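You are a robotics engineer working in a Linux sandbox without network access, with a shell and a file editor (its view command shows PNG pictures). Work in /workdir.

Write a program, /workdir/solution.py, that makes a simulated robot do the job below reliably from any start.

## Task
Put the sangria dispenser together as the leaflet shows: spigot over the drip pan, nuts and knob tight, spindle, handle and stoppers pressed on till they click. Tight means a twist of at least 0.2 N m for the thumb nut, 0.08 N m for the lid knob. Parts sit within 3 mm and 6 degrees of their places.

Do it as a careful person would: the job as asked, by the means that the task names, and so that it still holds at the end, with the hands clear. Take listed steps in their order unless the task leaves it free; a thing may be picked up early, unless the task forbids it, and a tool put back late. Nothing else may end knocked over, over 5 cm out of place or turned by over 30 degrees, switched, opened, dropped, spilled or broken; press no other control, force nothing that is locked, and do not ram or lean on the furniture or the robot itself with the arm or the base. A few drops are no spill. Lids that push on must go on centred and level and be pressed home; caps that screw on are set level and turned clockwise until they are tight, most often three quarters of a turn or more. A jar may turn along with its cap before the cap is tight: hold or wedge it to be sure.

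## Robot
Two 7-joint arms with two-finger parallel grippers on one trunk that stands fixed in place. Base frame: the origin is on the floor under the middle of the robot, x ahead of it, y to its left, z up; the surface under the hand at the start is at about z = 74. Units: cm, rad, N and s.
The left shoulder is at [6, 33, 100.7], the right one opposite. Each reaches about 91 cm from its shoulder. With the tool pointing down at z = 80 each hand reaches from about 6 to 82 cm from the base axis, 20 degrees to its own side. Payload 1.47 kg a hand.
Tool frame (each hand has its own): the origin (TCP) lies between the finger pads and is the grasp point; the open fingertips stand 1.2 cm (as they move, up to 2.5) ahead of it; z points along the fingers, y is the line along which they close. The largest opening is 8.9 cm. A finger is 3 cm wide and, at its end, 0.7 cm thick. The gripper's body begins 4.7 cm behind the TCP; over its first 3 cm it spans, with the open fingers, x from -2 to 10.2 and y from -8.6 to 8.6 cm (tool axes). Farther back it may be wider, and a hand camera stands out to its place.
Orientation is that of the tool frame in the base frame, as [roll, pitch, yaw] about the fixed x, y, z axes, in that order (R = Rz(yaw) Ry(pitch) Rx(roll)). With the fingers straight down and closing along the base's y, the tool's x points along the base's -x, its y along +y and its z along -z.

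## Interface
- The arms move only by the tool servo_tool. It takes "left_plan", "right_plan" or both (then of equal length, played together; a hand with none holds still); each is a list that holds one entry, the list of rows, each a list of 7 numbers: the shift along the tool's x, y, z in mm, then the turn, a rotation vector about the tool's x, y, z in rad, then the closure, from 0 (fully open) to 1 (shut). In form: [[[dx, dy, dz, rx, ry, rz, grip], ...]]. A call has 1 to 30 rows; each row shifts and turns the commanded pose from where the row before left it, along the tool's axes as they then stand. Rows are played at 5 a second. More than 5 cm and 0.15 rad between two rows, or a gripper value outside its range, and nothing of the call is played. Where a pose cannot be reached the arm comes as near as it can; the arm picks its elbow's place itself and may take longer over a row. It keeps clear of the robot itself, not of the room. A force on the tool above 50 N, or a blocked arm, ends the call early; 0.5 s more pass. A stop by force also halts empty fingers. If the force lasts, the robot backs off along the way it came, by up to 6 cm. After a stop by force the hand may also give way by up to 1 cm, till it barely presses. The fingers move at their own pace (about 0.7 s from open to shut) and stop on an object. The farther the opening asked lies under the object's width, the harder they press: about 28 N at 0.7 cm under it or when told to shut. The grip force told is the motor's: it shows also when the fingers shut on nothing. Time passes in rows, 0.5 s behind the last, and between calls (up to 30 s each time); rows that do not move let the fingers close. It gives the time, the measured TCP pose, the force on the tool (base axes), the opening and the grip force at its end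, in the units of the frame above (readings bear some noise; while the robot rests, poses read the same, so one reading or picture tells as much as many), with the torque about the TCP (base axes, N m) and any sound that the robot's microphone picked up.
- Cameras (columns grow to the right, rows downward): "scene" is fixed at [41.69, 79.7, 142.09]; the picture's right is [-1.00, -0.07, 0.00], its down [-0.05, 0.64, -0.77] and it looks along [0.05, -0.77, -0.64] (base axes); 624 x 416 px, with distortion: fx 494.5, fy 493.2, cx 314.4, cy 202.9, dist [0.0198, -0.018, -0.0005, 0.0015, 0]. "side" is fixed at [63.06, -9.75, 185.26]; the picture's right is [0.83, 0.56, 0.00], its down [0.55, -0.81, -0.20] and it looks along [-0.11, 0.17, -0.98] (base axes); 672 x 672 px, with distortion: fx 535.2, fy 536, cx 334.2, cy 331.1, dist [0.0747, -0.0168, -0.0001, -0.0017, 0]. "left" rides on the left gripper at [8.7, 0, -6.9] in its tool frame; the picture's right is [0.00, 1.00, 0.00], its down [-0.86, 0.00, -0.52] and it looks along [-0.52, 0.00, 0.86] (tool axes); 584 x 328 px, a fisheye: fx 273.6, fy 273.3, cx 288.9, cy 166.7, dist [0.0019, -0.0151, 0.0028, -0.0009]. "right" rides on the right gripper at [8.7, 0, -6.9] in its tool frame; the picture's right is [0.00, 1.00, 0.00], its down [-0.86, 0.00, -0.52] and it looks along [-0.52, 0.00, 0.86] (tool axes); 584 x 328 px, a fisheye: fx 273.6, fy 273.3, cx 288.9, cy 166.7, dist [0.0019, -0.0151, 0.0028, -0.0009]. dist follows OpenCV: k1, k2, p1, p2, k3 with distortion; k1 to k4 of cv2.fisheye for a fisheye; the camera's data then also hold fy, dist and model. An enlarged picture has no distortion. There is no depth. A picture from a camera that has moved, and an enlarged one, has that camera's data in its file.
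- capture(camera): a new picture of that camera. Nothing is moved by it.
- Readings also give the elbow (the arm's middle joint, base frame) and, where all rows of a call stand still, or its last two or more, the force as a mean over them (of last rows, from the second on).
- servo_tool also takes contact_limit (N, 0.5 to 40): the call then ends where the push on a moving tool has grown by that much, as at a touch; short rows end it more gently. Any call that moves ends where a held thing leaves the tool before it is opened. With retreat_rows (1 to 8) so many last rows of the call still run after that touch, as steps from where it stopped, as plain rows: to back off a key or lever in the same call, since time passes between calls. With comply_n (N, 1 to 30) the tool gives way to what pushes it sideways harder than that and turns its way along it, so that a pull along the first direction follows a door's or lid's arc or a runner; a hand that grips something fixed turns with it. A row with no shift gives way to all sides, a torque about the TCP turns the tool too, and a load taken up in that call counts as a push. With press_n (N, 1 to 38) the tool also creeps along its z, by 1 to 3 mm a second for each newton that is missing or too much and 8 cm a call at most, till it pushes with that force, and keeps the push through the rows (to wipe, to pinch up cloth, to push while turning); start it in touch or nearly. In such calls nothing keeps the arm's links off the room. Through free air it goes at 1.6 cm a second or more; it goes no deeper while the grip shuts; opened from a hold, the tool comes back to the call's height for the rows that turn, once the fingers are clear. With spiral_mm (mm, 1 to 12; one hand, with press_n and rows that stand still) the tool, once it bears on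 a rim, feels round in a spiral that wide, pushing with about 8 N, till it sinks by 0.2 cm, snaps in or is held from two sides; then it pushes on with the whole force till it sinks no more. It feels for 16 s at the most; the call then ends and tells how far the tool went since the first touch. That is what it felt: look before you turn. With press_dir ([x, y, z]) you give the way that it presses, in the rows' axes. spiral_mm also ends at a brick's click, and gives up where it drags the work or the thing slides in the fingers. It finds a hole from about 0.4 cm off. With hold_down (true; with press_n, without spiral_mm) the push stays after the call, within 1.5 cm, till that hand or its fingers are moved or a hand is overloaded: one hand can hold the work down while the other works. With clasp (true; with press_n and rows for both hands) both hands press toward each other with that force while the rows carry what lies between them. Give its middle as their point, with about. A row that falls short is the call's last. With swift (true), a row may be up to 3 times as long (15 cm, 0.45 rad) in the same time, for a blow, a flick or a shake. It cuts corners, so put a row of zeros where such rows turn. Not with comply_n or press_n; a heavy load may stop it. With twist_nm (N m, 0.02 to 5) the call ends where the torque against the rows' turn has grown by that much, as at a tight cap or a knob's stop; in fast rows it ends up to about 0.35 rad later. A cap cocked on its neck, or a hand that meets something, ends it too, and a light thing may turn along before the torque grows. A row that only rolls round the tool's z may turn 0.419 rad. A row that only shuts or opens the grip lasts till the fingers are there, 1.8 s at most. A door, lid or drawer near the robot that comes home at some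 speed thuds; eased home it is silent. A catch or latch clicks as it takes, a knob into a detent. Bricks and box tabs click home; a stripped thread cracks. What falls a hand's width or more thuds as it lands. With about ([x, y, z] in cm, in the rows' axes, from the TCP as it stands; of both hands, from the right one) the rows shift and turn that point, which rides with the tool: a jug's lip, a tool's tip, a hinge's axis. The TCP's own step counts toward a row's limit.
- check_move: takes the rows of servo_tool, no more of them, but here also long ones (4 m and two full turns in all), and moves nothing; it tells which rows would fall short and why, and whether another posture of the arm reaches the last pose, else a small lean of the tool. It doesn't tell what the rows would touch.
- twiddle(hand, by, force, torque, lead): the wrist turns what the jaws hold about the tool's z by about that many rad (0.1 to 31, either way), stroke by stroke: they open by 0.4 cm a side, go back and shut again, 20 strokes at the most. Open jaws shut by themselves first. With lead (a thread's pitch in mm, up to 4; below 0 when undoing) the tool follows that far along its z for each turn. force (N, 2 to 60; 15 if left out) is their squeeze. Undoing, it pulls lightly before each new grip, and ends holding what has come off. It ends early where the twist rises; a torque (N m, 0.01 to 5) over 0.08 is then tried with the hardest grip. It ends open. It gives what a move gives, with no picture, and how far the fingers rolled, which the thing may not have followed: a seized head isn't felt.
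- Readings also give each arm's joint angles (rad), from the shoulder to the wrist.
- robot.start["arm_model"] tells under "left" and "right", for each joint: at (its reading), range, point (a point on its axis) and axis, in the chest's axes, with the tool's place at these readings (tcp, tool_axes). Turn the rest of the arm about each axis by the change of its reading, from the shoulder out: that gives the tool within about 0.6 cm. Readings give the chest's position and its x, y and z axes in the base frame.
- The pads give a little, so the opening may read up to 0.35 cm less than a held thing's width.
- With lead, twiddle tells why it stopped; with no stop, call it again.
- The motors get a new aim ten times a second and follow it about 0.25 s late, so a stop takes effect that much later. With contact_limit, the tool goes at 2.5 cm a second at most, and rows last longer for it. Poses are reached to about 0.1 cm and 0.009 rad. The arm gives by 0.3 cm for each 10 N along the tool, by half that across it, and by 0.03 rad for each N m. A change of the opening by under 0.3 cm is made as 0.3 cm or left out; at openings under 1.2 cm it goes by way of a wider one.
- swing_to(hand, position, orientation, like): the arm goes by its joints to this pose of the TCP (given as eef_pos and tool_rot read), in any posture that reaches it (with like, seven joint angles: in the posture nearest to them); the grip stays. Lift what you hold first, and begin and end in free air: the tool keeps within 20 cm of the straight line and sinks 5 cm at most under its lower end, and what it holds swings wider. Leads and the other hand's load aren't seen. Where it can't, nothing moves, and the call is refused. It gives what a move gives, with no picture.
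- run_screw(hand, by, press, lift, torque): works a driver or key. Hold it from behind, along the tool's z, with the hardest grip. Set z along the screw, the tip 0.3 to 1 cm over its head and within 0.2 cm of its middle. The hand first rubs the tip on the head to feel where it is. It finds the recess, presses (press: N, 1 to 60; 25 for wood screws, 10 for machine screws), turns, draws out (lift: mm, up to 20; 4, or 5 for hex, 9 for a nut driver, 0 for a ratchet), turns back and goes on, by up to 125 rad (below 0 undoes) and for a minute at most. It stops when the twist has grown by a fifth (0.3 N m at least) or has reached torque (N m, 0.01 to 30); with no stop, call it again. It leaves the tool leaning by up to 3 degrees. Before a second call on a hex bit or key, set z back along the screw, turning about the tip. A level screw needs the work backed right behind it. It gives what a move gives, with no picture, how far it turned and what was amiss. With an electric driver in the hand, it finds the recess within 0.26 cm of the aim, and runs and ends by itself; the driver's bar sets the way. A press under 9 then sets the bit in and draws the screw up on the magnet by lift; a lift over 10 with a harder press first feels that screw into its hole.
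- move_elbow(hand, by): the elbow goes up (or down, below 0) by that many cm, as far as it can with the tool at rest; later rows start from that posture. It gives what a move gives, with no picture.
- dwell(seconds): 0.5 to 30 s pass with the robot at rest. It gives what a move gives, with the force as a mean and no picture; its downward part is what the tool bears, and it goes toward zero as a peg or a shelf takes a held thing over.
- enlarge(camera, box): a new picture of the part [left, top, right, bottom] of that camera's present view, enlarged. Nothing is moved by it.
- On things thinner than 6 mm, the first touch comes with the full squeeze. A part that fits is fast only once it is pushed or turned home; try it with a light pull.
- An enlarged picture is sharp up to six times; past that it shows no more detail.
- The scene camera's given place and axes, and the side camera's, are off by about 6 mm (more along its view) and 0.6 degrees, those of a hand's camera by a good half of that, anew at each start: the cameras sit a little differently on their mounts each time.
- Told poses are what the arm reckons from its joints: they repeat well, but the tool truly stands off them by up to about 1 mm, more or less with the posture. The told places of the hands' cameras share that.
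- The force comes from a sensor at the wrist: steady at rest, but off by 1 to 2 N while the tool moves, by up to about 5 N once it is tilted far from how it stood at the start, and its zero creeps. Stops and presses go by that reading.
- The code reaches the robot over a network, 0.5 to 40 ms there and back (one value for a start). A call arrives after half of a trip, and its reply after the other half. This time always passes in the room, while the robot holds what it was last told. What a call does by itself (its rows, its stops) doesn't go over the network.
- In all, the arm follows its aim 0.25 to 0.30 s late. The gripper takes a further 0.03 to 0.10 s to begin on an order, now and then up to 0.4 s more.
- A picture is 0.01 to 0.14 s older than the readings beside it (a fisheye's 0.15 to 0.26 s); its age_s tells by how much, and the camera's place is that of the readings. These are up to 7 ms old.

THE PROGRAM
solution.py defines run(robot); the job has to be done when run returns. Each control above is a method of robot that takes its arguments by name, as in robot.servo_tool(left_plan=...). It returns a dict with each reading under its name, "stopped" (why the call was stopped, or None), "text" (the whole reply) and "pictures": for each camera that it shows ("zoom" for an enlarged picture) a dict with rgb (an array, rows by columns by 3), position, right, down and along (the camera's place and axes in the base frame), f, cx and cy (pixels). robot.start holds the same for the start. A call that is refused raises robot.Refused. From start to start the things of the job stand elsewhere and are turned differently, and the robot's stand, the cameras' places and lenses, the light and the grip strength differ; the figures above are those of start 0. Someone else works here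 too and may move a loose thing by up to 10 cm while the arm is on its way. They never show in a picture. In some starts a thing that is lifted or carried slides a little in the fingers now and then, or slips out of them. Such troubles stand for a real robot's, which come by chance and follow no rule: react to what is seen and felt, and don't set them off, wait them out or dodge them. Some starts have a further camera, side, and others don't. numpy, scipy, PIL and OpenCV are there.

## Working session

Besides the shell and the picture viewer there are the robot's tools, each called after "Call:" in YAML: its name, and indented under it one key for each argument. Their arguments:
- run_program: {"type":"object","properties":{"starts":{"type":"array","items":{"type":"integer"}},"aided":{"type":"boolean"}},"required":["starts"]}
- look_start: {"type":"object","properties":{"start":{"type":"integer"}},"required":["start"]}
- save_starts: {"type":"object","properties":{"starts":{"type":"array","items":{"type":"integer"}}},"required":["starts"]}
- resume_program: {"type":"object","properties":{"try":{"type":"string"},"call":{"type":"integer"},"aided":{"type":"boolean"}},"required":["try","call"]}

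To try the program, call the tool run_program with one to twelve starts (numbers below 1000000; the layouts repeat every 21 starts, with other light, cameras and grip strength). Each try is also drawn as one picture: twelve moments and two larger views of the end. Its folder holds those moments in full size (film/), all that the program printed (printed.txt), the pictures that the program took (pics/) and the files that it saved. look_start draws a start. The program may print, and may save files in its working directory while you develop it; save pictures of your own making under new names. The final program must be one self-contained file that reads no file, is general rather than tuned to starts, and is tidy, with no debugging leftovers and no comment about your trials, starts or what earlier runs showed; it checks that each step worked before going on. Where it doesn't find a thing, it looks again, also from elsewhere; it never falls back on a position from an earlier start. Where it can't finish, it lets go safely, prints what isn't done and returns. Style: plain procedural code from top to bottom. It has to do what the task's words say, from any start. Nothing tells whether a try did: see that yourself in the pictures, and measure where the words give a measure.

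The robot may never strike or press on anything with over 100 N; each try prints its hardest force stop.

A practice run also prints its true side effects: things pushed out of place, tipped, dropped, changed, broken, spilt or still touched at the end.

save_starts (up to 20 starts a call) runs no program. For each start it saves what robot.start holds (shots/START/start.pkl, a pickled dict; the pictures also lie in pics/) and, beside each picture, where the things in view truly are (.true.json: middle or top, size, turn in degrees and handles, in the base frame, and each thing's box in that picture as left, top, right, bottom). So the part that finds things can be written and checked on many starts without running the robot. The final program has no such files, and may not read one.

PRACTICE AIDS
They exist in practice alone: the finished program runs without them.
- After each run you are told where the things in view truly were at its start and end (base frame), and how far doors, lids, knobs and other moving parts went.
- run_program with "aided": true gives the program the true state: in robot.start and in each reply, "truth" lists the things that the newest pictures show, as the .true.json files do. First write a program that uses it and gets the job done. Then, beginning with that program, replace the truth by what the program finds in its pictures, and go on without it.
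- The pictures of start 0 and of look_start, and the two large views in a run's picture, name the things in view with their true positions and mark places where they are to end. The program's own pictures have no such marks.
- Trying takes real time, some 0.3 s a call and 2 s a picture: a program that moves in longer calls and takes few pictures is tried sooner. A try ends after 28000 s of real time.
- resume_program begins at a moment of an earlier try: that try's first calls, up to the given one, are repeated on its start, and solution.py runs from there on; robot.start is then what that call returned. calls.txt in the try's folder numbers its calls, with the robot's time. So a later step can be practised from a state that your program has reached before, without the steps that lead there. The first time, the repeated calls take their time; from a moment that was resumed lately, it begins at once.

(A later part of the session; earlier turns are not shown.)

```bash
cd /workdir && rm -rf tmp/src_023 && cp -r src tmp/src_023
```

```text
(no output)
```

Call:
run_program:
  starts: [31,32,33,34,35,36,37,38,39,40]

```text
start 31: the program ran to its end; ended at 1798 s after 1156 calls; force stops 0; side effects: none; picture: runs/023_start31/film.png
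truly, at the start (base frame, cm): dispenser base middle [35.3, -6.2, 81.1], turned -79.0 degrees; wooden leg middle [55.7, 26.2, 78.7], turned -163.0 degrees; wooden leg middle [57.6, 31.7, 78.7], turned 21.0 degrees; wooden leg middle [62.4, 30.4, 78.7], turned 171.0 degrees; wooden leg middle [65.2, 25.2, 78.7], turned 78.0 degrees; wooden shelf middle [32.6, 16.7, 74.7], turned -91.0 degrees; drip pan middle [25.0, -24.4, 74.8], turned -133.0 degrees; drip grate middle [45.7, -28.8, 74.8], turned -139.0 degrees; dispenser jar middle [56.5, 13.3, 82.0], turned -82.0 degrees; ice tube middle [37.5, -39.2, 80.1], turned 171.0 degrees; fruit basket middle [54.5, -38.7, 80.1], turned -90.0 degrees; wooden lid middle [63.8, -19.1, 75.5], turned 69.0 degrees; thumb nut middle [34.8, -28.3, 74.7], turned 68.0 degrees; thumb nut middle [24.3, -38.1, 74.7], turned -123.0 degrees; thumb nut middle [34.2, -21.7, 74.7], turned -43.0 degrees; thumb nut middle [27.8, -33.1, 74.7], turned -86.0 degrees
truly, at the end (base frame, cm): dispenser base middle [35.2, -6.3, 81.1], turned -79.0 degrees; wooden leg middle [46.6, -10.8, 80.5], turned 84.0 degrees; wooden leg middle [44.2, 2.1, 80.5], turned 2.0 degrees; wooden leg middle [33.7, -13.3, 80.5], turned 163.0 degrees; wooden leg middle [31.1, -0.3, 80.5], turned -31.0 degrees; wooden shelf middle [39.0, -5.5, 86.0], turned -169.0 degrees; drip pan middle [27.3, -7.9, 76.1], turned 101.0 degrees; drip grate middle [27.2, -8.0, 76.5], turned 101.0 degrees; dispenser jar middle [36.1, -6.1, 93.9], turned -79.0 degrees; ice tube middle [38.5, -2.9, 93.3], turned -72.0 degrees; fruit basket middle [39.6, -8.4, 93.3], turned 12.0 degrees; wooden lid middle [38.9, -5.6, 102.6], turned 81.0 degrees; thumb nut middle [46.7, -10.8,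 87.4], turned 117.0 degrees; thumb nut middle [31.2, -0.3, 87.4], turned 44.0 degrees; thumb nut middle [44.1, 2.2, 87.4], turned 32.0 degrees; thumb nut middle [33.7, -13.3, 87.4], turned -140.0 degrees
The dispenser is assembled.

start 32: the program ran to its end; ended at 1427 s after 768 calls; force stops 0; side effects: none; picture: runs/023_start32/film.png
truly, at the start (base frame, cm): dispenser base middle [52.1, -12.8, 81.1], turned -85.0 degrees; wooden leg middle [51.4, 22.9, 78.7], turned 141.0 degrees; wooden leg middle [67.1, 18.9, 78.7], turned 27.0 degrees; wooden leg middle [34.6, -8.5, 78.7], turned 1.0 degrees; wooden leg middle [63.2, 24.0, 78.7], turned 142.0 degrees; wooden shelf middle [43.5, 6.8, 74.7], turned -90.0 degrees; drip pan middle [37.8, -32.0, 74.8], turned -81.0 degrees; drip grate middle [48.8, -26.8, 74.8], turned -3.0 degrees; dispenser jar middle [63.4, 5.6, 82.0], turned -99.0 degrees; ice tube middle [73.5, -25.3, 80.1], turned -83.0 degrees; fruit basket middle [59.1, -52.5, 80.1], turned 54.0 degrees; wooden lid middle [82.5, -37.2, 75.5], turned 73.0 degrees; thumb nut middle [54.5, -38.4, 74.7], turned 165.0 degrees; thumb nut middle [47.7, -40.6, 74.7], turned -88.0 degrees; thumb nut middle [35.7, -16.9, 74.7], turned 129.0 degrees; thumb nut middle [34.5, -41.2, 74.7], turned -146.0 degrees
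truly, at the end (base frame, cm): dispenser base middle [52.2, -12.9, 81.1], turned -86.0 degrees; wooden leg middle [62.0, -5.5, 80.5], turned 128.0 degrees; wooden leg middle [48.8, -6.5, 80.5], turned -59.0 degrees; wooden leg middle [62.9, -18.7, 80.5], turned -35.0 degrees; wooden leg middle [49.7, -19.7, 80.5], turned 116.0 degrees; wooden shelf middle [56.0, -12.5, 86.0], turned -86.0 degrees; drip pan middle [37.8, -32.0, 74.8], turned -81.0 degrees; drip grate middle [48.8, -26.8, 74.8], turned -3.0 degrees; dispenser jar middle [63.4, 5.6, 82.0], turned -99.0 degrees; ice tube middle [73.5, -25.3, 80.1], turned -83.0 degrees; fruit basket middle [59.1, -52.5, 80.1], turned 54.0 degrees; wooden lid middle [82.5, -37.2, 75.5], turned 73.0 degrees; thumb nut middle [63.0, -18.7, 87.4], turned 163.0 degrees; thumb nut middle [61.9, -5.6, 87.4], turned -124.0 degrees; thumb nut middle [60.3, 0.4, 74.7], turned 1.0 degrees; thumb nut middle [56.7, -5.0, 87.4], turned 88.0 degrees
Stopped: the nut is not where it was. Not done: nut, nut, nut, grate, pan, jar, spindle, handle, ice tube, basket, blue stopper, red stopper, knob, lid.

start 33: the program ran to its end; ended at 841 s after 563 calls; force stops 0; side effects: none; picture: runs/023_start33/film.png
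truly, at the start (base frame, cm): dispenser base middle [52.4, 6.3, 81.1], turned -91.0 degrees; wooden leg middle [33.5, 12.6, 78.7], turned 24.0 degrees; wooden leg middle [51.5, 39.6, 78.7], turned -72.0 degrees; wooden leg middle [38.1, 39.4, 78.7], turned 96.0 degrees; wooden leg middle [44.9, 40.7, 78.7], turned 77.0 degrees; wooden shelf middle [43.5, 26.8, 74.7], turned -90.0 degrees; drip pan middle [36.7, -11.7, 74.8], turned -96.0 degrees; drip grate middle [48.4, -14.9, 74.8], turned -60.0 degrees; dispenser jar middle [64.3, 23.3, 82.0], turned -87.0 degrees; ice tube middle [69.5, -0.6, 80.1], turned 95.0 degrees; fruit basket middle [70.5, -11.4, 80.1], turned -72.0 degrees; wooden lid middle [85.6, -5.3, 75.5], turned 0.0 degrees; thumb nut middle [32.3, -21.0, 74.7], turned -14.0 degrees; thumb nut middle [35.2, 5.1, 74.7], turned -124.0 degrees; thumb nut middle [39.9, -23.0, 74.7], turned -95.0 degrees; thumb nut middle [59.0, -16.8, 74.7], turned -5.0 degrees
truly, at the end (base frame, cm): dispenser base middle [52.4, 6.3, 81.1], turned -91.0 degrees; wooden leg middle [62.6, -0.4, 80.5], turned 1.0 degrees; wooden leg middle [62.9, 12.8, 80.5], turned -164.0 degrees; wooden leg middle [43.1, 24.7, 76.0], turned 146.0 degrees; wooden leg middle [49.7, 13.0, 80.5], turned 32.0 degrees; wooden shelf middle [43.5, 26.8, 74.7], turned -90.0 degrees; drip pan middle [36.7, -11.7, 74.8], turned -96.0 degrees; drip grate middle [48.4, -14.9, 74.8], turned -60.0 degrees; dispenser jar middle [64.3, 23.3, 82.0], turned -87.0 degrees; ice tube middle [69.5, -0.6, 80.1], turned 95.0 degrees; fruit basket middle [70.5, -11.4, 80.1], turned -72.0 degrees; wooden lid middle [85.6, -5.3, 75.5], turned 0.0 degrees; thumb nut middle [32.3, -21.0, 74.7], turned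 -14.0 degrees; thumb nut middle [35.2, 5.1, 74.7], turned -124.0 degrees; thumb nut middle [39.9, -23.0, 74.7], turned -95.0 degrees; thumb nut middle [59.0, -16.8, 74.7], turned -5.0 degrees
Stopped: the leg is not to be found. Not done: leg, shelf, nut, nut, nut, nut, grate, pan, jar, spindle, handle, ice tube, basket, blue stopper, red stopper, knob, lid.

start 34: the program ran to its end; ended at 1823 s after 1192 calls; force stops 0; side effects: none; picture: runs/023_start34/film.png
truly, at the start (base frame, cm): dispenser base middle [64.3, -3.3, 81.1], turned -96.0 degrees; wooden leg middle [57.0, 32.6, 78.7], turned 93.0 degrees; wooden leg middle [43.2, 10.5, 78.7], turned 155.0 degrees; wooden leg middle [43.0, 31.1, 78.7], turned -104.0 degrees; wooden leg middle [76.2, 34.7, 78.7], turned 46.0 degrees; wooden shelf middle [55.3, 20.9, 74.7], turned -91.0 degrees; drip pan middle [45.1, -9.4, 74.8], turned 89.0 degrees; drip grate middle [58.9, -20.2, 74.8], turned -99.0 degrees; dispenser jar middle [75.7, 19.9, 82.0], turned 149.0 degrees; ice tube middle [67.4, -23.4, 80.1], turned -164.0 degrees; fruit basket middle [87.0, -19.9, 80.1], turned 113.0 degrees; wooden lid middle [86.1, -34.9, 75.5], turned -5.0 degrees; thumb nut middle [49.8, -32.5, 74.7], turned -103.0 degrees; thumb nut middle [56.6, -37.2, 74.7], turned -34.0 degrees; thumb nut middle [78.9, -18.4, 74.7], turned 10.0 degrees; thumb nut middle [65.9, -39.2, 74.7], turned 5.0 degrees
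truly, at the end (base frame, cm): dispenser base middle [54.2, -2.9, 81.1], turned -95.0 degrees; wooden leg middle [65.1, 2.7, 80.5], turned 70.0 degrees; wooden leg middle [63.9, -10.5, 80.5], turned 135.0 degrees; wooden leg middle [52.0, 3.9, 80.5], turned -140.0 degrees; wooden leg middle [50.7, -9.2, 80.5], turned -3.0 degrees; wooden shelf middle [57.9, -3.3, 86.0], turned -95.0 degrees; drip pan middle [46.3, -2.1, 76.1], turned -96.0 degrees; drip grate middle [46.3, -2.0, 76.5], turned -96.0 degrees; dispenser jar middle [55.1, -3.1, 93.9], turned -94.0 degrees; ice tube middle [58.1, -0.6, 93.3], turned -92.0 degrees; fruit basket middle [57.8, -6.1, 93.3], turned 122.0 degrees; wooden lid middle [58.0, -3.3, 102.6], turned -29.0 degrees; thumb nut middle [65.1, 2.7, 87.4], turned -146.0 degrees; thumb nut middle [52.0, 3.9, 87.4], turned 28.0 degrees; thumb nut middle [50.8, -9.2, 87.4], turned -108.0 degrees; thumb nut middle [63.9, -10.4, 87.4], turned -37.0 degrees
The dispenser is assembled.

start 35: the program ran to its end; ended at 2271 s after 1229 calls; force stops 1, the hardest at 50 N; side effects: none; picture: runs/023_start35/film.png
truly, at the start (base frame, cm): dispenser base middle [55.7, -7.6, 81.1], turned -92.0 degrees; wooden leg middle [63.5, 19.8, 78.7], turned -113.0 degrees; wooden leg middle [62.1, 28.2, 78.7], turned -163.0 degrees; wooden leg middle [47.6, 29.2, 78.7], turned 93.0 degrees; wooden leg middle [73.2, 20.0, 78.7], turned 22.0 degrees; wooden shelf middle [49.3, 14.0, 74.7], turned -94.0 degrees; drip pan middle [41.4, -26.0, 74.8], turned 177.0 degrees; drip grate middle [53.4, -30.9, 74.8], turned 95.0 degrees; dispenser jar middle [70.1, 10.3, 82.0], turned -90.0 degrees; ice tube middle [73.8, -33.2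, 80.1], turned 92.0 degrees; fruit basket middle [62.5, -46.1, 80.1], turned 148.0 degrees; wooden lid middle [87.2, -25.8, 75.5], turned 157.0 degrees; thumb nut middle [46.4, -42.2, 74.7], turned -3.0 degrees; thumb nut middle [62.5, -22.4, 74.7], turned -167.0 degrees; thumb nut middle [68.1, -21.8, 74.7], turned 29.0 degrees; thumb nut middle [73.6, -21.6, 74.7], turned -112.0 degrees
truly, at the end (base frame, cm): dispenser base middle [53.1, -7.4, 81.1], turned -92.0 degrees; wooden leg middle [50.4, -0.7, 80.5], turned 127.0 degrees; wooden leg middle [63.7, -1.2, 80.5], turned 166.0 degrees; wooden leg middle [63.3, -14.3, 80.5], turned 46.0 degrees; wooden leg middle [50.1, -13.9, 80.5], turned 65.0 degrees; wooden shelf middle [56.9, -7.6, 86.0], turned 178.0 degrees; drip pan middle [41.4, -26.0, 74.8], turned 177.0 degrees; drip grate middle [53.4, -30.9, 74.8], turned 95.0 degrees; dispenser jar middle [70.1, 10.3, 82.0], turned -90.0 degrees; ice tube middle [73.8, -33.2, 80.1], turned 92.0 degrees; fruit basket middle [62.5, -46.1, 80.1], turned 148.0 degrees; wooden lid middle [87.2, -25.8, 75.5], turned 157.0 degrees; thumb nut middle [63.7, -1.1, 87.4], turned 3.0 degrees; thumb nut middle [50.5, -0.7, 87.4], turned -85.0 degrees; thumb nut middle [50.1, -13.9, 87.4], turned -114.0 degrees; thumb nut middle [63.3, -14.3, 87.4], turned -132.0 degrees
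Stopped: the nut does not get tight. Not done: nut, grate, pan, jar, spindle, handle, ice tube, basket, blue stopper, red stopper, knob, lid.

start 36: the program ran to its end; ended at 827 s after 499 calls; force stops 0; side effects: none; picture: runs/023_start36/film.png
truly, at the start (base frame, cm): dispenser base middle [54.8, -16.9, 81.1], turned -84.0 degrees; wooden leg middle [48.4, 24.7, 78.7], turned -154.0 degrees; wooden leg middle [57.2, 21.0, 78.7], turned -63.0 degrees; wooden leg middle [63.8, 18.8, 78.7], turned 38.0 degrees; wooden leg middle [41.5, 21.8, 78.7], turned -49.0 degrees; wooden shelf middle [46.0, 4.3, 74.7], turned -85.0 degrees; drip pan middle [35.8, -37.5, 74.8], turned 138.0 degrees; drip grate middle [47.9, -34.9, 74.8], turned -9.0 degrees; dispenser jar middle [66.5, 4.1, 82.0], turned -87.0 degrees; ice tube middle [72.7, -14.2, 80.1], turned 151.0 degrees; fruit basket middle [68.4, -47.2, 80.1], turned -83.0 degrees; wooden lid middle [78.8, -29.2, 75.5], turned -157.0 degrees; thumb nut middle [62.5, -44.4, 74.7], turned 32.0 degrees; thumb nut middle [38.6, -49.8, 74.7], turned -160.0 degrees; thumb nut middle [34.2, -27.2, 74.7], turned 169.0 degrees; thumb nut middle [60.9, -35.6, 74.7], turned 64.0 degrees
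truly, at the end (base frame, cm): dispenser base middle [46.6, -16.6, 81.1], turned -76.0 degrees; wooden leg middle [42.3, -10.8, 80.5], turned 174.0 degrees; wooden leg middle [45.5, -23.6, 80.5], turned -96.0 degrees; wooden leg middle [55.1, -7.8, 80.5], turned 22.0 degrees; wooden leg middle [58.2, -20.5, 80.5], turned -101.0 degrees; wooden shelf middle [50.3, -15.7, 86.0], turned -76.0 degrees; drip pan middle [35.8, -37.5, 74.8], turned 138.0 degrees; drip grate middle [47.9, -34.9, 74.8], turned -9.0 degrees; dispenser jar middle [66.5, 4.1, 82.0], turned -87.0 degrees; ice tube middle [74.1, -12.9, 80.1], turned -167.0 degrees; fruit basket middle [68.4, -47.2, 80.1], turned -83.0 degrees; wooden lid middle [78.8, -29.2, 75.5], turned -157.0 degrees; thumb nut middle [71.4, -15.2, 74.7], turned -80.0 degrees; thumb nut middle [77.1, -15.0, 74.7], turned 26.0 degrees; thumb nut middle [66.6, -14.3, 74.7], turned -1.0 degrees; thumb nut middle [61.7, -20.7, 74.7], turned 154.0 degrees
Stopped: the nut does not get tight. Not done: nut, nut, nut, nut, grate, pan, jar, spindle, handle, ice tube, basket, blue stopper, red stopper, knob, lid.

start 37: the program ran to its end; ended at 1702 s after 1095 calls; force stops 0; side effects: none; picture: runs/023_start37/film.png
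truly, at the start (base frame, cm): dispenser base middle [59.8, -4.5, 81.1], turned -82.0 degrees; wooden leg middle [41.4, 1.2, 78.7], turned 94.0 degrees; wooden leg middle [41.1, 32.1, 78.7], turned 72.0 degrees; wooden leg middle [61.3, 31.6, 78.7], turned 117.0 degrees; wooden leg middle [72.7, 27.2, 78.7], turned -163.0 degrees; wooden shelf middle [49.3, 16.7, 74.7], turned -94.0 degrees; drip pan middle [44.7, -24.7, 74.8], turned -178.0 degrees; drip grate middle [55.3, -23.9, 74.8], turned -79.0 degrees; dispenser jar middle [71.6, 16.0, 82.0], turned -93.0 degrees; ice tube middle [89.4, -29.1, 80.1], turned -124.0 degrees; fruit basket middle [78.1, -28.6, 80.1], turned 16.0 degrees; wooden lid middle [88.1, -16.5, 75.5], turned 94.0 degrees; thumb nut middle [37.9, -33.7, 74.7], turned 87.0 degrees; thumb nut middle [64.1, -26.3, 74.7], turned 93.0 degrees; thumb nut middle [70.3, -23.1, 74.7], turned -178.0 degrees; thumb nut middle [47.6, -40.0, 74.7], turned -42.0 degrees
truly, at the end (base frame, cm): dispenser base middle [55.4, -4.2, 81.1], turned -82.0 degrees; wooden leg middle [66.6, -9.2, 80.5], turned 76.0 degrees; wooden leg middle [53.5, -11.1, 80.5], turned 35.0 degrees; wooden leg middle [64.8, 3.8, 80.5], turned 96.0 degrees; wooden leg middle [51.7, 1.9, 80.5], turned 100.0 degrees; wooden shelf middle [59.2, -3.7, 86.0], turned -171.0 degrees; drip pan middle [47.6, -5.3, 76.1], turned -82.0 degrees; drip grate middle [48.1, -5.6, 77.7], turned 98.0 degrees; dispenser jar middle [56.5, -4.1, 93.9], turned -82.0 degrees; ice tube middle [58.9, -1.0, 93.3], turned -84.0 degrees; fruit basket middle [59.7, -6.5, 93.3], turned 117.0 degrees; wooden lid middle [59.3, -3.8, 102.6], turned 21.0 degrees; thumb nut middle [51.7, 2.0, 87.4],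 turned 103.0 degrees; thumb nut middle [66.6, -9.3, 87.4], turned 64.0 degrees; thumb nut middle [53.5, -11.1, 87.4], turned 169.0 degrees; thumb nut middle [64.8, 3.8, 87.4], turned 18.0 degrees
The dispenser is assembled.

start 38: the program ran to its end; ended at 1748 s after 1101 calls; force stops 0; side effects: none; picture: runs/023_start38/film.png
truly, at the start (base frame, cm): dispenser base middle [54.1, 1.2, 81.1], turned 91.0 degrees; wooden leg middle [36.9, 12.0, 78.7], turned -155.0 degrees; wooden leg middle [69.7, 37.4, 78.7], turned 126.0 degrees; wooden leg middle [70.9, 30.7, 78.7], turned -79.0 degrees; wooden leg middle [70.2, 5.6, 78.7], turned -5.0 degrees; wooden shelf middle [48.2, 26.5, 74.7], turned -100.0 degrees; drip pan middle [42.7, -14.4, 74.8], turned -88.0 degrees; drip grate middle [81.4, -38.1, 74.8], turned -119.0 degrees; dispenser jar middle [71.5, 21.0, 82.0], turned -89.0 degrees; ice tube middle [73.8, -28.5, 80.1], turned 68.0 degrees; fruit basket middle [64.3, -34.6, 80.1], turned -125.0 degrees; wooden lid middle [76.5, -16.1, 75.5], turned -93.0 degrees; thumb nut middle [57.1, -15.3, 74.7], turned 139.0 degrees; thumb nut middle [47.2, -31.1, 74.7], turned -59.0 degrees; thumb nut middle [51.6, -12.7, 74.7], turned -78.0 degrees; thumb nut middle [46.8, -36.7, 74.7], turned -131.0 degrees
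truly, at the end (base frame, cm): dispenser base middle [54.1, 1.2, 81.1], turned 91.0 degrees; wooden leg middle [57.1, -5.4, 80.5], turned 147.0 degrees; wooden leg middle [56.8, 7.8, 80.5], turned 127.0 degrees; wooden leg middle [43.7, 7.6, 80.5], turned -33.0 degrees; wooden leg middle [43.8, -5.6, 80.5], turned -20.0 degrees; wooden shelf middle [50.4, 1.1, 86.0], turned -90.0 degrees; drip pan middle [62.2, 1.2, 76.1], turned -89.0 degrees; drip grate middle [62.2, 1.2, 76.5], turned 91.0 degrees; dispenser jar middle [53.3, 1.0, 93.9], turned 90.0 degrees; ice tube middle [50.5, -1.8, 93.3], turned 158.0 degrees; fruit basket middle [50.5, 3.7, 93.3], turned -35.0 degrees; wooden lid middle [50.4, 1.0, 102.6], turned -67.0 degrees; thumb nut middle [57.0, -5.4, 87.4], turned -169.0 degrees; thumb nut middle [43.8, -5.6, 87.4], turned -51.0 degrees; thumb nut middle [43.7, 7.6, 87.4], turned -8.0 degrees; thumb nut middle [56.9, 7.8, 87.4], turned -167.0 degrees
The dispenser is assembled.

start 39: the program ran to its end; ended at 1657 s after 1069 calls; force stops 0; side effects: none; picture: runs/023_start39/film.png
truly, at the start (base frame, cm): dispenser base middle [59.9, -3.9, 81.1], turned -93.0 degrees; wooden leg middle [51.0, 35.3, 78.7], turned -134.0 degrees; wooden leg middle [37.6, 34.4, 78.7], turned -172.0 degrees; wooden leg middle [65.0, 33.6, 78.7], turned 27.0 degrees; wooden leg middle [77.4, 7.6, 78.7], turned 70.0 degrees; wooden shelf middle [48.3, 20.9, 74.7], turned -103.0 degrees; drip pan middle [41.5, -22.5, 74.8], turned -71.0 degrees; drip grate middle [53.8, -17.6, 74.8], turned 178.0 degrees; dispenser jar middle [70.1, 18.6, 82.0], turned -99.0 degrees; ice tube middle [76.1, -24.7, 80.1], turned -159.0 degrees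; fruit basket middle [72.7, -33.5, 80.1], turned -158.0 degrees; wooden lid middle [87.5, -19.3, 75.5], turned 96.0 degrees; thumb nut middle [58.9, -30.8, 74.7], turned 128.0 degrees; thumb nut middle [51.9, -33.2, 74.7], turned -6.0 degrees; thumb nut middle [40.1, -11.8, 74.7], turned 0.0 degrees; thumb nut middle [54.3, -39.9, 74.7], turned 49.0 degrees
truly, at the end (base frame, cm): dispenser base middle [53.4, -3.5, 81.1], turned -93.0 degrees; wooden leg middle [50.8, 3.2, 80.5], turned -166.0 degrees; wooden leg middle [63.5, -10.6, 80.5], turned 156.0 degrees; wooden leg middle [64.0, 2.6, 80.5], turned -6.0 degrees; wooden leg middle [50.2, -9.9, 80.5], turned -25.0 degrees; wooden shelf middle [57.1, -3.8, 86.0], turned -93.0 degrees; drip pan middle [45.0, -2.9, 76.6], turned 88.0 degrees; drip grate middle [45.1, -3.0, 77.0], turned -92.0 degrees; dispenser jar middle [54.3, -3.6, 93.9], turned -92.0 degrees; ice tube middle [57.3, -0.9, 93.3], turned -86.0 degrees; fruit basket middle [57.1, -6.5, 93.3], turned -69.0 degrees; wooden lid middle [57.1, -3.8, 102.6], turned 44.0 degrees; thumb nut middle [63.4, -10.6, 87.4], turned 103.0 degrees; thumb nut middle [50.2, -10.0, 87.4], turned 0.0 degrees; thumb nut middle [64.0, 2.6, 87.4], turned 178.0 degrees; thumb nut middle [50.8, 3.2, 87.4], turned 83.0 degrees
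The dispenser is assembled.

start 40: the program ran to its end; ended at 2375 s after 1529 calls; force stops 0; side effects: disp ice on the floor; picture: runs/023_start40/film.png
truly, at the start (base frame, cm): dispenser base middle [57.7, 0.8, 81.1], turned -90.0 degrees; wooden leg middle [43.4, 33.7, 78.7], turned 100.0 degrees; wooden leg middle [52.2, 39.5, 78.7], turned -16.0 degrees; wooden leg middle [37.7, 40.3, 78.7], turned -84.0 degrees; wooden leg middle [64.4, 36.8, 78.7], turned 28.0 degrees; wooden shelf middle [48.1, 19.4, 74.7], turned -91.0 degrees; drip pan middle [40.9, -15.5, 74.8], turned -152.0 degrees; drip grate middle [52.1, -19.8, 74.8], turned -101.0 degrees; dispenser jar middle [71.1, 25.2, 82.0], turned -89.0 degrees; ice tube middle [61.8, -22.0, 80.1], turned -171.0 degrees; fruit basket middle [77.3, -28.2, 80.1], turned -106.0 degrees; wooden lid middle [80.4, -15.0, 75.5], turned 87.0 degrees; thumb nut middle [60.7, -36.2, 74.7], turned -105.0 degrees; thumb nut middle [38.6, -29.3, 74.7], turned 34.0 degrees; thumb nut middle [39.1, 0.1, 74.7], turned 173.0 degrees; thumb nut middle [45.7, -34.4, 74.7], turned -112.0 degrees
truly, at the end (base frame, cm): dispenser base middle [55.3, 0.6, 81.1], turned -90.0 degrees; wooden leg middle [52.5, -6.0, 80.5], turned 54.0 degrees; wooden leg middle [65.7, 7.1, 80.5], turned -61.0 degrees; wooden leg middle [52.5, 7.2, 80.5], turned -126.0 degrees; wooden leg middle [65.7, -6.1, 80.5], turned -2.0 degrees; wooden shelf middle [59.2, 0.5, 86.0], turned -90.0 degrees; drip pan middle [47.2, 0.3, 76.4], turned 90.0 degrees; drip grate middle [47.2, 0.4, 76.7], turned -90.0 degrees; dispenser jar middle [56.4, 0.6, 93.9], turned -90.0 degrees; ice tube middle [38.0, 0.5, 2.2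], turned 120.0 degrees; fruit basket middle [77.3, -28.2, 80.1], turned -106.0 degrees; wooden lid middle [80.4, -15.0, 75.5], turned 87.0 degrees; thumb nut middle [65.7, -6.0, 87.4], turned -97.0 degrees; thumb nut middle [65.7, 7.2, 87.4], turned 41.0 degrees; thumb nut middle [52.5, 7.2, 87.4], turned -57.0 degrees; thumb nut middle [52.5, -6.0, 87.4], turned -106.0 degrees
Stopped: the ice tube is not to be found. Not done: ice tube, basket, blue stopper, red stopper, knob, lid.
```

```bash
cd /workdir && cat tmp/lg.sh && cat tmp/j1.py && python tmp/j1.py 023 31 32 33 34 35 36 37 38 39 40 | cut -c1-900
```

```text
# lg RUN START [width] : compact log
lg(){ sed -E 's/([0-9]\.[0-9]{2})[0-9]/\1/g; s/ +/ /g; s/-0\. /0 /g; s/ 0\. / 0 /g; s/-?0\.00/0/g; s/\[ /[/g; s/ \]/]/g; s/ True//; s/\[0 0 -?0\.?\]$//' runs/$1_start$2/log.txt | grep -v " False \[.*\] *\[\| False \[[^]]*\] *$" | awk '$2=="sink"||$2=="rub"{sub(/\] \[.*/,"]");sub(/^[^[]*/,"");printf "%s",$0;s=1;next}{if(s)print "";s=0;print}' | cut -c1-${3:-300}; }
import sys,re,numpy as np
def arr(s): return [np.array(x.split(),float) for x in re.findall(r'\[([^\[\],]*)\]',s)]
def jobs(run):
    J=[];cur=None
    for l in open(run+'/log.txt'):
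        t=l.split()
        if len(t)<2: continue
        if t[1]=='JOB': cur=dict(kind=l.split('JOB ')[1].split(' ->')[0],to=l.split('-> ')[1].split(' cost')[0],call=t[0],slid=[],sinks=[],tr=[],chk=[],lean=float(l.split('lean ')[1].split()[0]));J.append(cur)
        elif cur is None: pass
        elif t[1]=='slid': cur['slid'].append(arr(l)[0])
        elif t[1]=='sink': cur['sinks'].append(arr(l)[0])
        elif t[1]=='TROUBLE': cur['tr'].append(' '.join(t[2:])[4:40])
        elif t[1]=='check': cur['chk'].append(' '.join(t[-3:]))
    return J
if __name__=='__main__':
  for n in sys.argv[2:]:
    J=jobs(f'runs/{sys.argv[1]}_start{n}');print('==',n,len(J),'jobs')
    for j in J:
        odd=j['tr'] or len(j['sinks'])>2 or any(abs(s[2])>0.25 or np.hypot(*s[:2])>0.2 for s in j['slid']) or len(j['chk'])>1
        if odd: print(' ',j['call'],j['kind'],'->',j['to'],'ln',j['lean'],'slid',[np.round(s,2).tolist() for s in j['slid'][:2]],'sinks',len(j['sinks']),np.round(j['sinks'][-1],2).tolist() if j['sinks'] else '',j['chk'],j['tr'][:1])
== 31 26 jobs
  251/134 leg -> base left ln 0.0 slid [[0.11, 0.03, -2.34]] sinks 1 [0.06, -0.04, 0.17] ['0.710 0.079 0.000'] []
  290/163 shelf -> base right ln 0.0 slid [] sinks 0  [] ['shelf slipped out of the fingers']
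  504/303 nut -> base left ln 0.0 slid [[0.01, 0.0, -0.47]] sinks 2 [-0.16, 0.01, 0.55] [] []
  983/593 grate -> pan right ln 0.0 slid [[0.05, -0.05, -0.01]] sinks 0  ['0.560 -0.220 0.057'] ['grate slipped out of the fingers']
  1033/628 pan -> base left ln 0.16 slid [[0.07, -0.13, -0.02]] sinks 1 [-0.01, -0.05, 0.59] ['0.590 -0.045 0.011', '0.630 0.458 0.032', '0.610 0.426 0.061', '0.560 0.080 0.037'] []
  1283/796 handle -> jar right ln 0.75 slid [[0.04, 0.01, -0.0]] sinks 9 [-0.13, -0.14, 0.46] ['0.380 0.381 0.000'] []
  1387/876 ice tube -> jar right ln 0.0 slid [[-0.02, -0.05, 0.32]] sinks 1 [-0.0, 0.03, 0.31] ['0.580 0.087 0.000'] []
  1429/903 basket -> jar right ln 0.0 slid [[0.06, -0.04, 0.38], [0.03, -0.02, -0.2]] sinks 12 [0.04, -0.04, 0.18] ['0.580 0.101 0.000'] []
  1532/984 blue stopper -> ice tube right ln 0.08 slid [[0.05, 0.02, -0.59]] sinks 1 [0.02, 0.01, 0.16] ['0.660 0.098 0.000'] []
== 32 16 jobs
  222/113 leg -> base right ln 0.16 slid [[-0.02, 0.05, -0.29]] sinks 2 [-0.03, 0.01, -0.26] ['0.480 -0.401 0.000'] []
  356/192 shelf -> base right ln 0.0 slid [[0.03, -0.03, -0.36]] sinks 2 [-0.01, 0.01, 1.42] ['0.570 -0.029 0.007'] []
  524/299 nut -> base right ln 0.0 slid [] sinks 0  [] ['nut slipped out of the fingers']
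  554/320 nut -> base right ln 0.0 slid [[-0.03, -0.04, -0.11]] sinks 1 [0.05, -0.06, 0.36] [] ['nut does not get tight']
  782/434 nut -> base right ln 0.004 slid [] sinks 0  ['0.490 -0.447 0.000'] ['fingers missed the nut']
  809/451 nut -> base right ln 0.0 slid [[-0.03, 0.0, -0.06], [-0.01, -0.01, 0.0]] sinks 9 [-0.08, -0.15, 1.12] [] ['nut does not get tight']
  995/541 nut -> base right ln 0.024 slid [] sinks 0  ['0.480 -0.453 0.000'] ['fingers missed the nut']
  1020/559 nut -> base right ln 0.0 slid [[-0.02, -0.01, 0.1], [-0.0, -0.03, -0.08]] sinks 8 [-0.17, -0.19, 1.12] [] ['nut does not get tight']
  1170/635 nut -> base right ln 0.03 slid [] sinks 0  ['0.480 -0.343 0.000'] ['fingers missed the nut']
  1192/650 nut -> base right ln 0.0 slid [[-0.02, 0.0, -0.06]] sinks 1 [0.03, 0.01, 1.04] [] ['nut does not get tight']
  1418/763 nut -> base right ln 0.001 slid [] sinks 0  [] ['nut is not where it was']
== 33 4 jobs
  274/142 leg -> base left ln 0.0 slid [] sinks 0  [] ['leg slipped out of the fingers']
== 34 29 jobs
  218/113 leg -> base left ln 0.08 slid [[0.01, 0.06, -1.07]] sinks 1 [0.12, -0.06, 0.21] ['0.470 -0.173 0.000'] []
  1044/651 grate -> pan left ln 0.0 slid [] sinks 0  [] ['fingers missed the grate']
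  1132/716 pan -> base left ln 0.16 slid [[0.06, -0.11, 0.36], [0.06, -0.2, -0.11]] sinks 12 [-0.01, -0.02, 0.39] ['0.640 0.149 0.007', '0.570 -0.087 0.025'] []
  1219/793 jar -> base left ln 0.0 slid [[-0.08, -0.05, -0.39]] sinks 1 [0.09, -0.04, 0.09] ['0.560 -0.062 0.009'] []
  1255/821 spindle -> jar right ln 0.6 slid [[-0.01, 0.08, -0.41]] sinks 1 [0.01, 0.02, 0.29] ['0.640 0.400 0.000'] []
  1521/991 blue stopper -> ice tube right ln 0.0 slid [[0.1, 0.01, -0.68]] sinks 1 [0.01, -0.04, 0.03] ['0.720 -0.038 0.000'] []
  1651/1084 knob -> None right ln 0.75 slid [[0.15, 0.05, -0.26]] sinks 1 [-0.04, -0.02, -0.3] [] []
== 35 20 jobs
  684/409 nut -> base right ln 0.0 slid [] sinks 0  [] ['nut slipped out of the fingers']
  835/505 nut -> base right ln 0.0 slid [] sinks 0  [] ['nut is not where it was']
  892/550 nut -> base right ln 0.0 slid [[0.02, -0.11, -0.14]] sinks 1 [0.1, 0.1, 0.45] [] ['nut does not get tight']
  1115/661 nut -> base right ln 0.01 slid [] sinks 0  ['0.470 -0.406 0.000'] ['fingers missed the nut']
  1136/677 nut -> base right ln 0.0 slid [[-0.03, 0.01, 0.08]] sinks 1 [0.01, 0.08, 0.34] [] ['nut does not get tight']
  1350/783 nut -> base right ln 0.002 slid [[-0.03, -0.02, -0.39]] sinks 2 [0.18, 0.17, -0.07] [] ['nut does not get tight']
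  1576/896 nut -> base right ln 0.005 slid [[-0.02, -0.03, -0.17]] sinks 2 [0.03, 0.11, -0.41] [] ['nut does not get tight']
  1820/1010 nut -> base right ln 0.009 slid [[-0.01, -0.02, 0.06]] sinks 1 [-0.05, 0.02, 0.3] [] ['nut does not get tight']
  2040/1115 nut -> base right ln 0.007 slid [[-0.04, -0.02, -0.38]] sinks 2 [0.22, 0.22, -0.1] [] ['nut does not get tight']
== 36 16 jobs
  166/80 base -> None left ln 0.0 slid [] sinks 0  [] ['left arm fell short']
  185/91 leg -> base right ln 0.0 slid [[-0.01, 0.12, -0.13]] sinks 1 [0.02, 0.01, -0.49] ['0.700 -0.975 0.000', '0.610 -0.825 0.000', '0.510 0.012 0.000'] ['leg is not seen in its place']
  376/208 shelf -> base right ln 0.0 slid [[0.01, 0.01, 0.0]] sinks 3 [-0.17, 0.37, -0.46] ['0.390 -0.698 0.003', '0.450 -0.542 0.001'] []
  452/249 nut -> base right ln 0.0 slid [[-0.03, 0.05, 0.01]] sinks 1 [-0.03, -0.03, 0.88] [] ['nut does not get tight']
  495/277 nut -> base right ln 0.028 slid [] sinks 0  ['0.130 0.000 0.000'] ['nut is not where it was']
  524/299 nut -> base right ln 0.0 slid [[-0.02, 0.08, -0.04]] sinks 1 [0.05, -0.06, 0.93] [] ['nut does not get tight']
  568/326 nut -> base right ln 0.02 slid [] sinks 0  ['0.150 0.000 0.000'] ['nut is not where it was']
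  599/348 nut -> base right ln 0.0 slid [[0.01, -0.02, -0.06]] sinks 1 [0.01, -0.02, 0.93] [] ['nut does not get tight']
  642/372 nut -> base right ln 0.027 slid [] sinks 0  ['0.120 0.000 0.000'] ['nut is not where it was']
  702/419 nut -> base right ln 0.0 slid [[-0.0, 0.05, -0.47]] sinks 1 [0.08, 0.06, 0.54] [] ['nut does not get tight']
  752/450 nut -> base right ln 0.032 slid [] sinks 0  ['0.110 0.000 0.000'] ['nut is not where it was']
  782/472 nut -> base right ln 0.0 slid [[-0.02, 0.09, -0.13]] sinks 1 [0.08, 0.05, 0.87] [] ['nut does not get tight']
== 37 27 jobs
  994/617 pan -> base left ln 0.16 slid [[0.09, -0.17, 0.17]] sinks 1 [-0.0, 0.04, 0.77] ['0.550 0.287 0.043', '0.660 0.527 0.002', '0.590 0.766 0.002'] ['pan is not seen in its place']
  1085/681 pan -> base left ln 0.16 slid [[0.02, -0.02, -0.04], [0.03, -0.03, -0.05]] sinks 1 [0.03, -0.05, 0.9] ['0.490 0.133 0.003', '0.470 0.392 0.004'] []
  1158/746 spindle -> jar right ln 0.6 slid [[0.06, 0.04, -0.26]] sinks 1 [0.03, -0.03, 0.47] ['0.750 0.308 0.000'] []
  1231/793 handle -> jar right ln 0.3 slid [[0.12, 0.05, -0.29]] sinks 1 [-0.02, 0.06, 0.25] ['0.590 0.209 0.000'] []
== 38 26 jobs
  843/504 nut -> base right ln 0.0 slid [] sinks 0  [] ['fingers missed the nut']
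  1092/670 pan -> base right ln 0.16 slid [[-0.1, -0.27, -0.1]] sinks 1 [-0.12, -0.0, 0.5] ['0.560 0.164 0.039', '0.740 0.153 0.006'] []
  1177/732 spindle -> jar right ln 0.6 slid [[0.08, -0.15, -0.08]] sinks 3 [0.04, -0.14, 0.35] ['0.670 0.311 0.000'] []
  1382/866 ice tube -> jar right ln 0.0 slid [[0.07, -0.04, 0.3]] sinks 1 [0.04, 0.01, 0.27] ['0.630 0.131 0.000'] []
== 39 27 jobs
  307/176 leg -> base right ln 0.25 slid [[-0.08, 0.17, -0.3]] sinks 1 [0.03, 0.04, -0.29] ['0.470 -0.471 0.000'] []
  1002/628 pan -> base right ln 0.16 slid [[0.09, 0.23, -0.16]] sinks 1 [0.05, 0.07, 0.45] ['0.600 0.112 0.001', '0.520 0.112 0.003'] []
  1080/688 spindle -> jar right ln 0.6 slid [[0.03, 0.01, 0.08]] sinks 3 [0.08, -0.11, 0.5] ['0.670 0.272 0.000'] []
  1270/815 ice tube -> jar right ln 0.08 slid [[0.02, 0.04, -0.32]] sinks 1 [0.04, -0.0, -0.33] ['0.810 -0.336 0.000'] []
  1483/961 lid -> None right ln 0.6 slid [[0.12, 0.11, -0.26]] sinks 1 [0.04, 0.0, -0.23] [] []
== 40 20 jobs
  916/557 grate -> pan left ln 0.0 slid [[-0.05, 0.08, -0.01], [0.02, -0.04, -0.08]] sinks 12 [0.03, -0.06, 0.44] ['0.670 0.252 0.016'] []
  1019/642 pan -> base left ln 0.16 slid [[0.05, -0.12, 0.05]] sinks 1 [0.09, -0.1, 0.66] ['0.610 0.107 0.006', '0.590 0.213 0.006'] []
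  1053/667 jar -> base left ln 0.0 slid [[-0.3, -0.04, -0.09]] sinks 1 [-0.02, -0.09, 0.23] ['0.500 0.284 0.027', '0.530 0.107 0.002'] []
  1184/758 spindle -> jar right ln 0.6 slid [[-0.1, 0.01, -0.47]] sinks 1 [-0.06, -0.02, 0.34] ['0.690 0.328 0.000'] []
  1299/832 handle -> jar left ln 0.6 slid [[-0.02, 0.02, -0.17]] sinks 7 [-0.09, 0.03, 0.48] ['0.600 0.508 0.000'] []
  1397/904 ice tube -> jar left ln 0.0 slid [] sinks 0  [] ['ice tube slipped out of the fingers']
```

```bash
cd /workdir && . tmp/lg.sh; lg 023 32 200 | awk -F'[/ ]' '$1>=400 && $1<=1030' | cut -c1-190
```

```text
405/232 refit nut 0.55 [0.01 -0.16 0] 
411/235 take nut right False 2.81 2.75 [-0.06 0 -0.05]
417/240 refit nut 0.54 [-0.12 -0.08 -0.06] 
417/240 slid [0.01 -0.09 0.04] sight [-0.66 -0.23 -0.71]
417/241 refit base 0.48 [0.02 -0.07 0] 
436/247 stroke 2.90 False 2.90 [-0.08 -0.05 0.54] [-3.6 -2.2 4.7] [0.02 0.19 0.03] 2.81
447/252 stroke 5.30 False 8.20 [0.01 0.03 -0.20] [-4.2 -1.2 3.9] [0.11 0.2 0.03] 2.69
458/259 stroke 5.29 False 13.50 [0.05 0.01 -0.27] [-3.9 -2.7 3.4] [0.1 0.15 0.02] 2.69
469/265 stroke 5.29 False 18.79 [0 -0.01 -0.17] [-4.9 -3.4 4.2] [0.13 0.21 0.02] 2.69
479/270 stroke 5.29 False 24.09 [0 0 -0.21] [-1.7 -2.6 3.5] [-0.09 0.1 0.03] 2.69
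489/275 stroke 5.29 False 29.38 [0.03 0.04 -0.30] [-3.4 -3.1 2.4] [0.11 0.11 0.02] 2.69
499/281 stroke 5.29 False 34.68 [-0.01 -0.01 -0.19] [-1.8 -2.6 3.5] [0.15 0.18 0.02] 2.69
507/286 stroke 1.31 False 35.99 [-0.04 -0.21 -0.10] [-7.9 -6. 6.3] [-0.07 0.16 0.04] 2.71
516/291 stroke 2.38 38.38 [-0.06 0 -0.09] [0.3 1.1 0.3] [0.07 0.01 -0.09] 2.71
522/297 stroke 0.04 38.42 [0.08 -0.01 0] [-1.8 -1.3 0] [0.02 0.06 -0.07] 2.71
524/299 STEP 7 nut cpu 115 13:44:53
524/299 JOB nut -> base right cost 0.57 tilt 0 lean 0 [47.75 -40.35 74.] [61.97 -5.46 86.7]
530/303 refit nut 0.55 [0.04 -0.25 0] 
536/306 take nut right False 2.81 2.75 [0.03 0.02 0.03]
538/307 TROUBLE the nut slipped out of the fingers
554/320 confirm nut [45.82 -43.58] 2 [([45.8, -43.6], [0.0, -0.0], 0.53, 0.46), ([46.2, -44.1], [-0.8, 0.6], 0.22, 0.34)]
554/320 JOB nut -> base right cost 0.62 tilt 0 lean 0 [45.83 -43.57 74.] [61.97 -5.46 86.7]
560/324 refit nut 0.38 [0.13 0.07 0] 
567/327 take nut right False 2.71 2.75 [0.02 0.02 0]
573/332 refit nut 0.62 [-0.44 -0.15 -0.58] 
573/332 slid [-0.03 -0.03 -0.10] sight [-0.66 -0.23 -0.71]
573/333 refit base 0.72 [0.02 0.20 0] [0 0. 0]
582/337 stroke 2.70 False 2.70 [-0.35 -0.35 -0.22] [-11.2 -8.4 5.1] [-0.11 0.2 0.05] 2.71
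592/342 stroke 5.30 False 8.00 [0.02 -0.01 -0.28] [-0.3 -0.5 4.8] [0.07 0.09 0.04] 2.71
603/347 stroke 5.30 False 13.30 [0 0.03 -0.32] [-0.4 -0.4 3.] [0.12 0.01 0.02] 2.71
614/354 stroke 5.30 False 18.61 [0.01 0.04 -0.23] [-0.4 -0.6 4.5] [0.08 0.04 0.02] 2.71
625/361 stroke 5.30 False 23.91 [-0.02 -0.04 -0.17] [-0.7 -0.5 3.3] [0.1 0.07 -0.02] 2.71
636/367 stroke 5.30 False 29.21 [0.03 0 -0.18] [-1. -1. 4.] [0.02 0.15 0.02] 2.71
646/372 stroke 5.31 False 34.53 [-0.04 0.01 -0.17] [0.4 -0.7 2.7] [0.08 0.03 0.01] 2.71
655/379 stroke 1.47 False 36.00 [-0.01 -0.09 -0.08] [-1.8 -2.7 5.2] [0.01 0.13 0.04] 2.71
671/387 stroke 5.49 False 41.50 [-0.03 0.06 -0.08] [-1.1 1.8 4.4] [0.12 0.02 0.03] 2.71
689/394 stroke 5.30 False 46.80 [0 0.04 -0.14] [0.3 -0.4 4.6] [0.05 0.19 0.02] 2.69
707/402 stroke 5.30 False 52.11 [-0.06 -0.07 -0.04] [0.2 0.3 4.9] [0.07 0.08 0.03] 2.69
725/410 stroke 5.30 False 57.41 [-0.06 -0.01 -0.08] [-0.4 -1.7 5.4] [0.07 0.11 0.03] 2.69
744/418 stroke 5.30 False 62.71 [0.01 0.01 -0.01] [1. 1.9 4.8] [0.1 0.1 0.03] 2.69
760/424 stroke 5.30 False 68.02 [0 0.01 -0.13] [0.9 1.4 4.8] [0.05 0.05 0.02] 2.69
779/432 stroke 5.30 False 73.32 [-0.04 -0.03 -0.18] [0.2 0.5 4.] [0.02 0 0.03] 2.71
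782/434 TROUBLE the nut does not get tight
782/434 JOB nut -> base right cost 0.65 tilt 0 lean 0 [62.07 -5.35 87.06] [62.02 -5.29 86.7]
789/438 refit nut 0.37 [0.03 0.05 0] [0. 0 0.]
796/443 take nut right False 1.56 2.75 [0.07 0 -0.33]
800/445 TROUBLE the fingers missed the nut
809/451 refit base 0.53 [-0.07 -0.03 0] 
809/451 refit nut 0.49 [0 0 -0.44] 
809/451 check nut 0.49 -0.44 0
809/451 JOB nut -> base right cost 0.79 tilt 0 lean 0 [34.61 -40.89 74.] [61.96 -5.34 86.7]
817/456 refit nut 0.47 [-0.16 -0.18 0] 
826/462 take nut right False 2.71 2.75 [-0.03 -0.04 -0.04]
832/467 refit nut 0.66 [-0.20 -0.07 -0.16] 
832/467 slid [-0.02 0 -0.05] sight [-0.66 -0.22 -0.71]
832/468 refit base 0.71 [0.08 0.02 0] [0 0. 0]
858/478 refit nut 0.59 [-0.21 -0.10 -0.08] 
858/478 refit nut 0.71 [-0.05 -0.02 -0.03] [-0.02 0.04 0]
858/478 slid [-0.01 -0.01 0] sight [-0.66 -0.22 -0.71]
858/479 refit base 0.70 [0.03 0 0] [0. 0 0.]
896/489 refit nut 0.59 [-0.15 -0.03 -0.01] 
896/489 refit nut 0.71 [-0.05 -0.01 -0.02] [-0.01 0.04 0]
896/489 slid [-0.01 0.02 0.01] sight [-0.63 -0.21 -0.74]
896/490 refit base 0.70 [-0.04 0 0] [0. 0 0]
925/499 stroke 2.70 False 2.70 [-0.29 -0.31 1.26] [-8.7 -6.6 4.9] [-0.12 0.31 0.05] 2.69
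937/506 stroke 5.30 False 8.00 [-0.12 -0.08 -0.01] [-0.2 -0.3 4.2] [-0.01 0.08 0.06] 2.76
949/513 stroke 5.19 False 13.20 [-0.15 -0.15 -0.02] [0.9 0.1 5.] [0.05 0.04 0.03] 2.76
960/520 stroke 5.20 False 18.41 [-0.12 -0.06 0.12] [0.5 1.6 4.9] [0.05 -0.09 0.05] 2.76
970/525 stroke 5.21 False 23.61 [-0.16 -0.06 0.23] [0.8 0 6.] [0.04 -0.07 0.03] 2.71
982/532 stroke 5.20 False 28.82 [-0.02 -0.06 -0.26] [1.2 -2.2 6.] [-0.03 0.07 0.06] 2.76
993/539 stroke 4.69 33.52 [-0.10 0.01 0.94] [-0.9 -1. 1.9] [-0.02 0.01 0.01] 0.0
995/541 TROUBLE the nut does not get tight
995/541 JOB nut -> base right cost 0.68 tilt 0 lean 0.02 [61.94 -5.46 87.82] [62.02 -5.32 86.7]
1010/551 take nut right False 0.0 2.75 [-0.01 -0.02 0.02]
1012/553 TROUBLE the fingers missed the nut
1020/559 refit base 0.55 [-0.12 -0.08 0] 
1020/559 refit nut 0.48 [0 0 -0.45] 
1020/559 check nut 0.48 -0.45 0
1020/559 JOB nut -> base right cost 0.81 tilt 0 lean 0 [35.84 -16.76 74.] [61.90 -5.40 86.7]
1025/564 refit nut 0.51 [-0.38 -0.12 0] 
```

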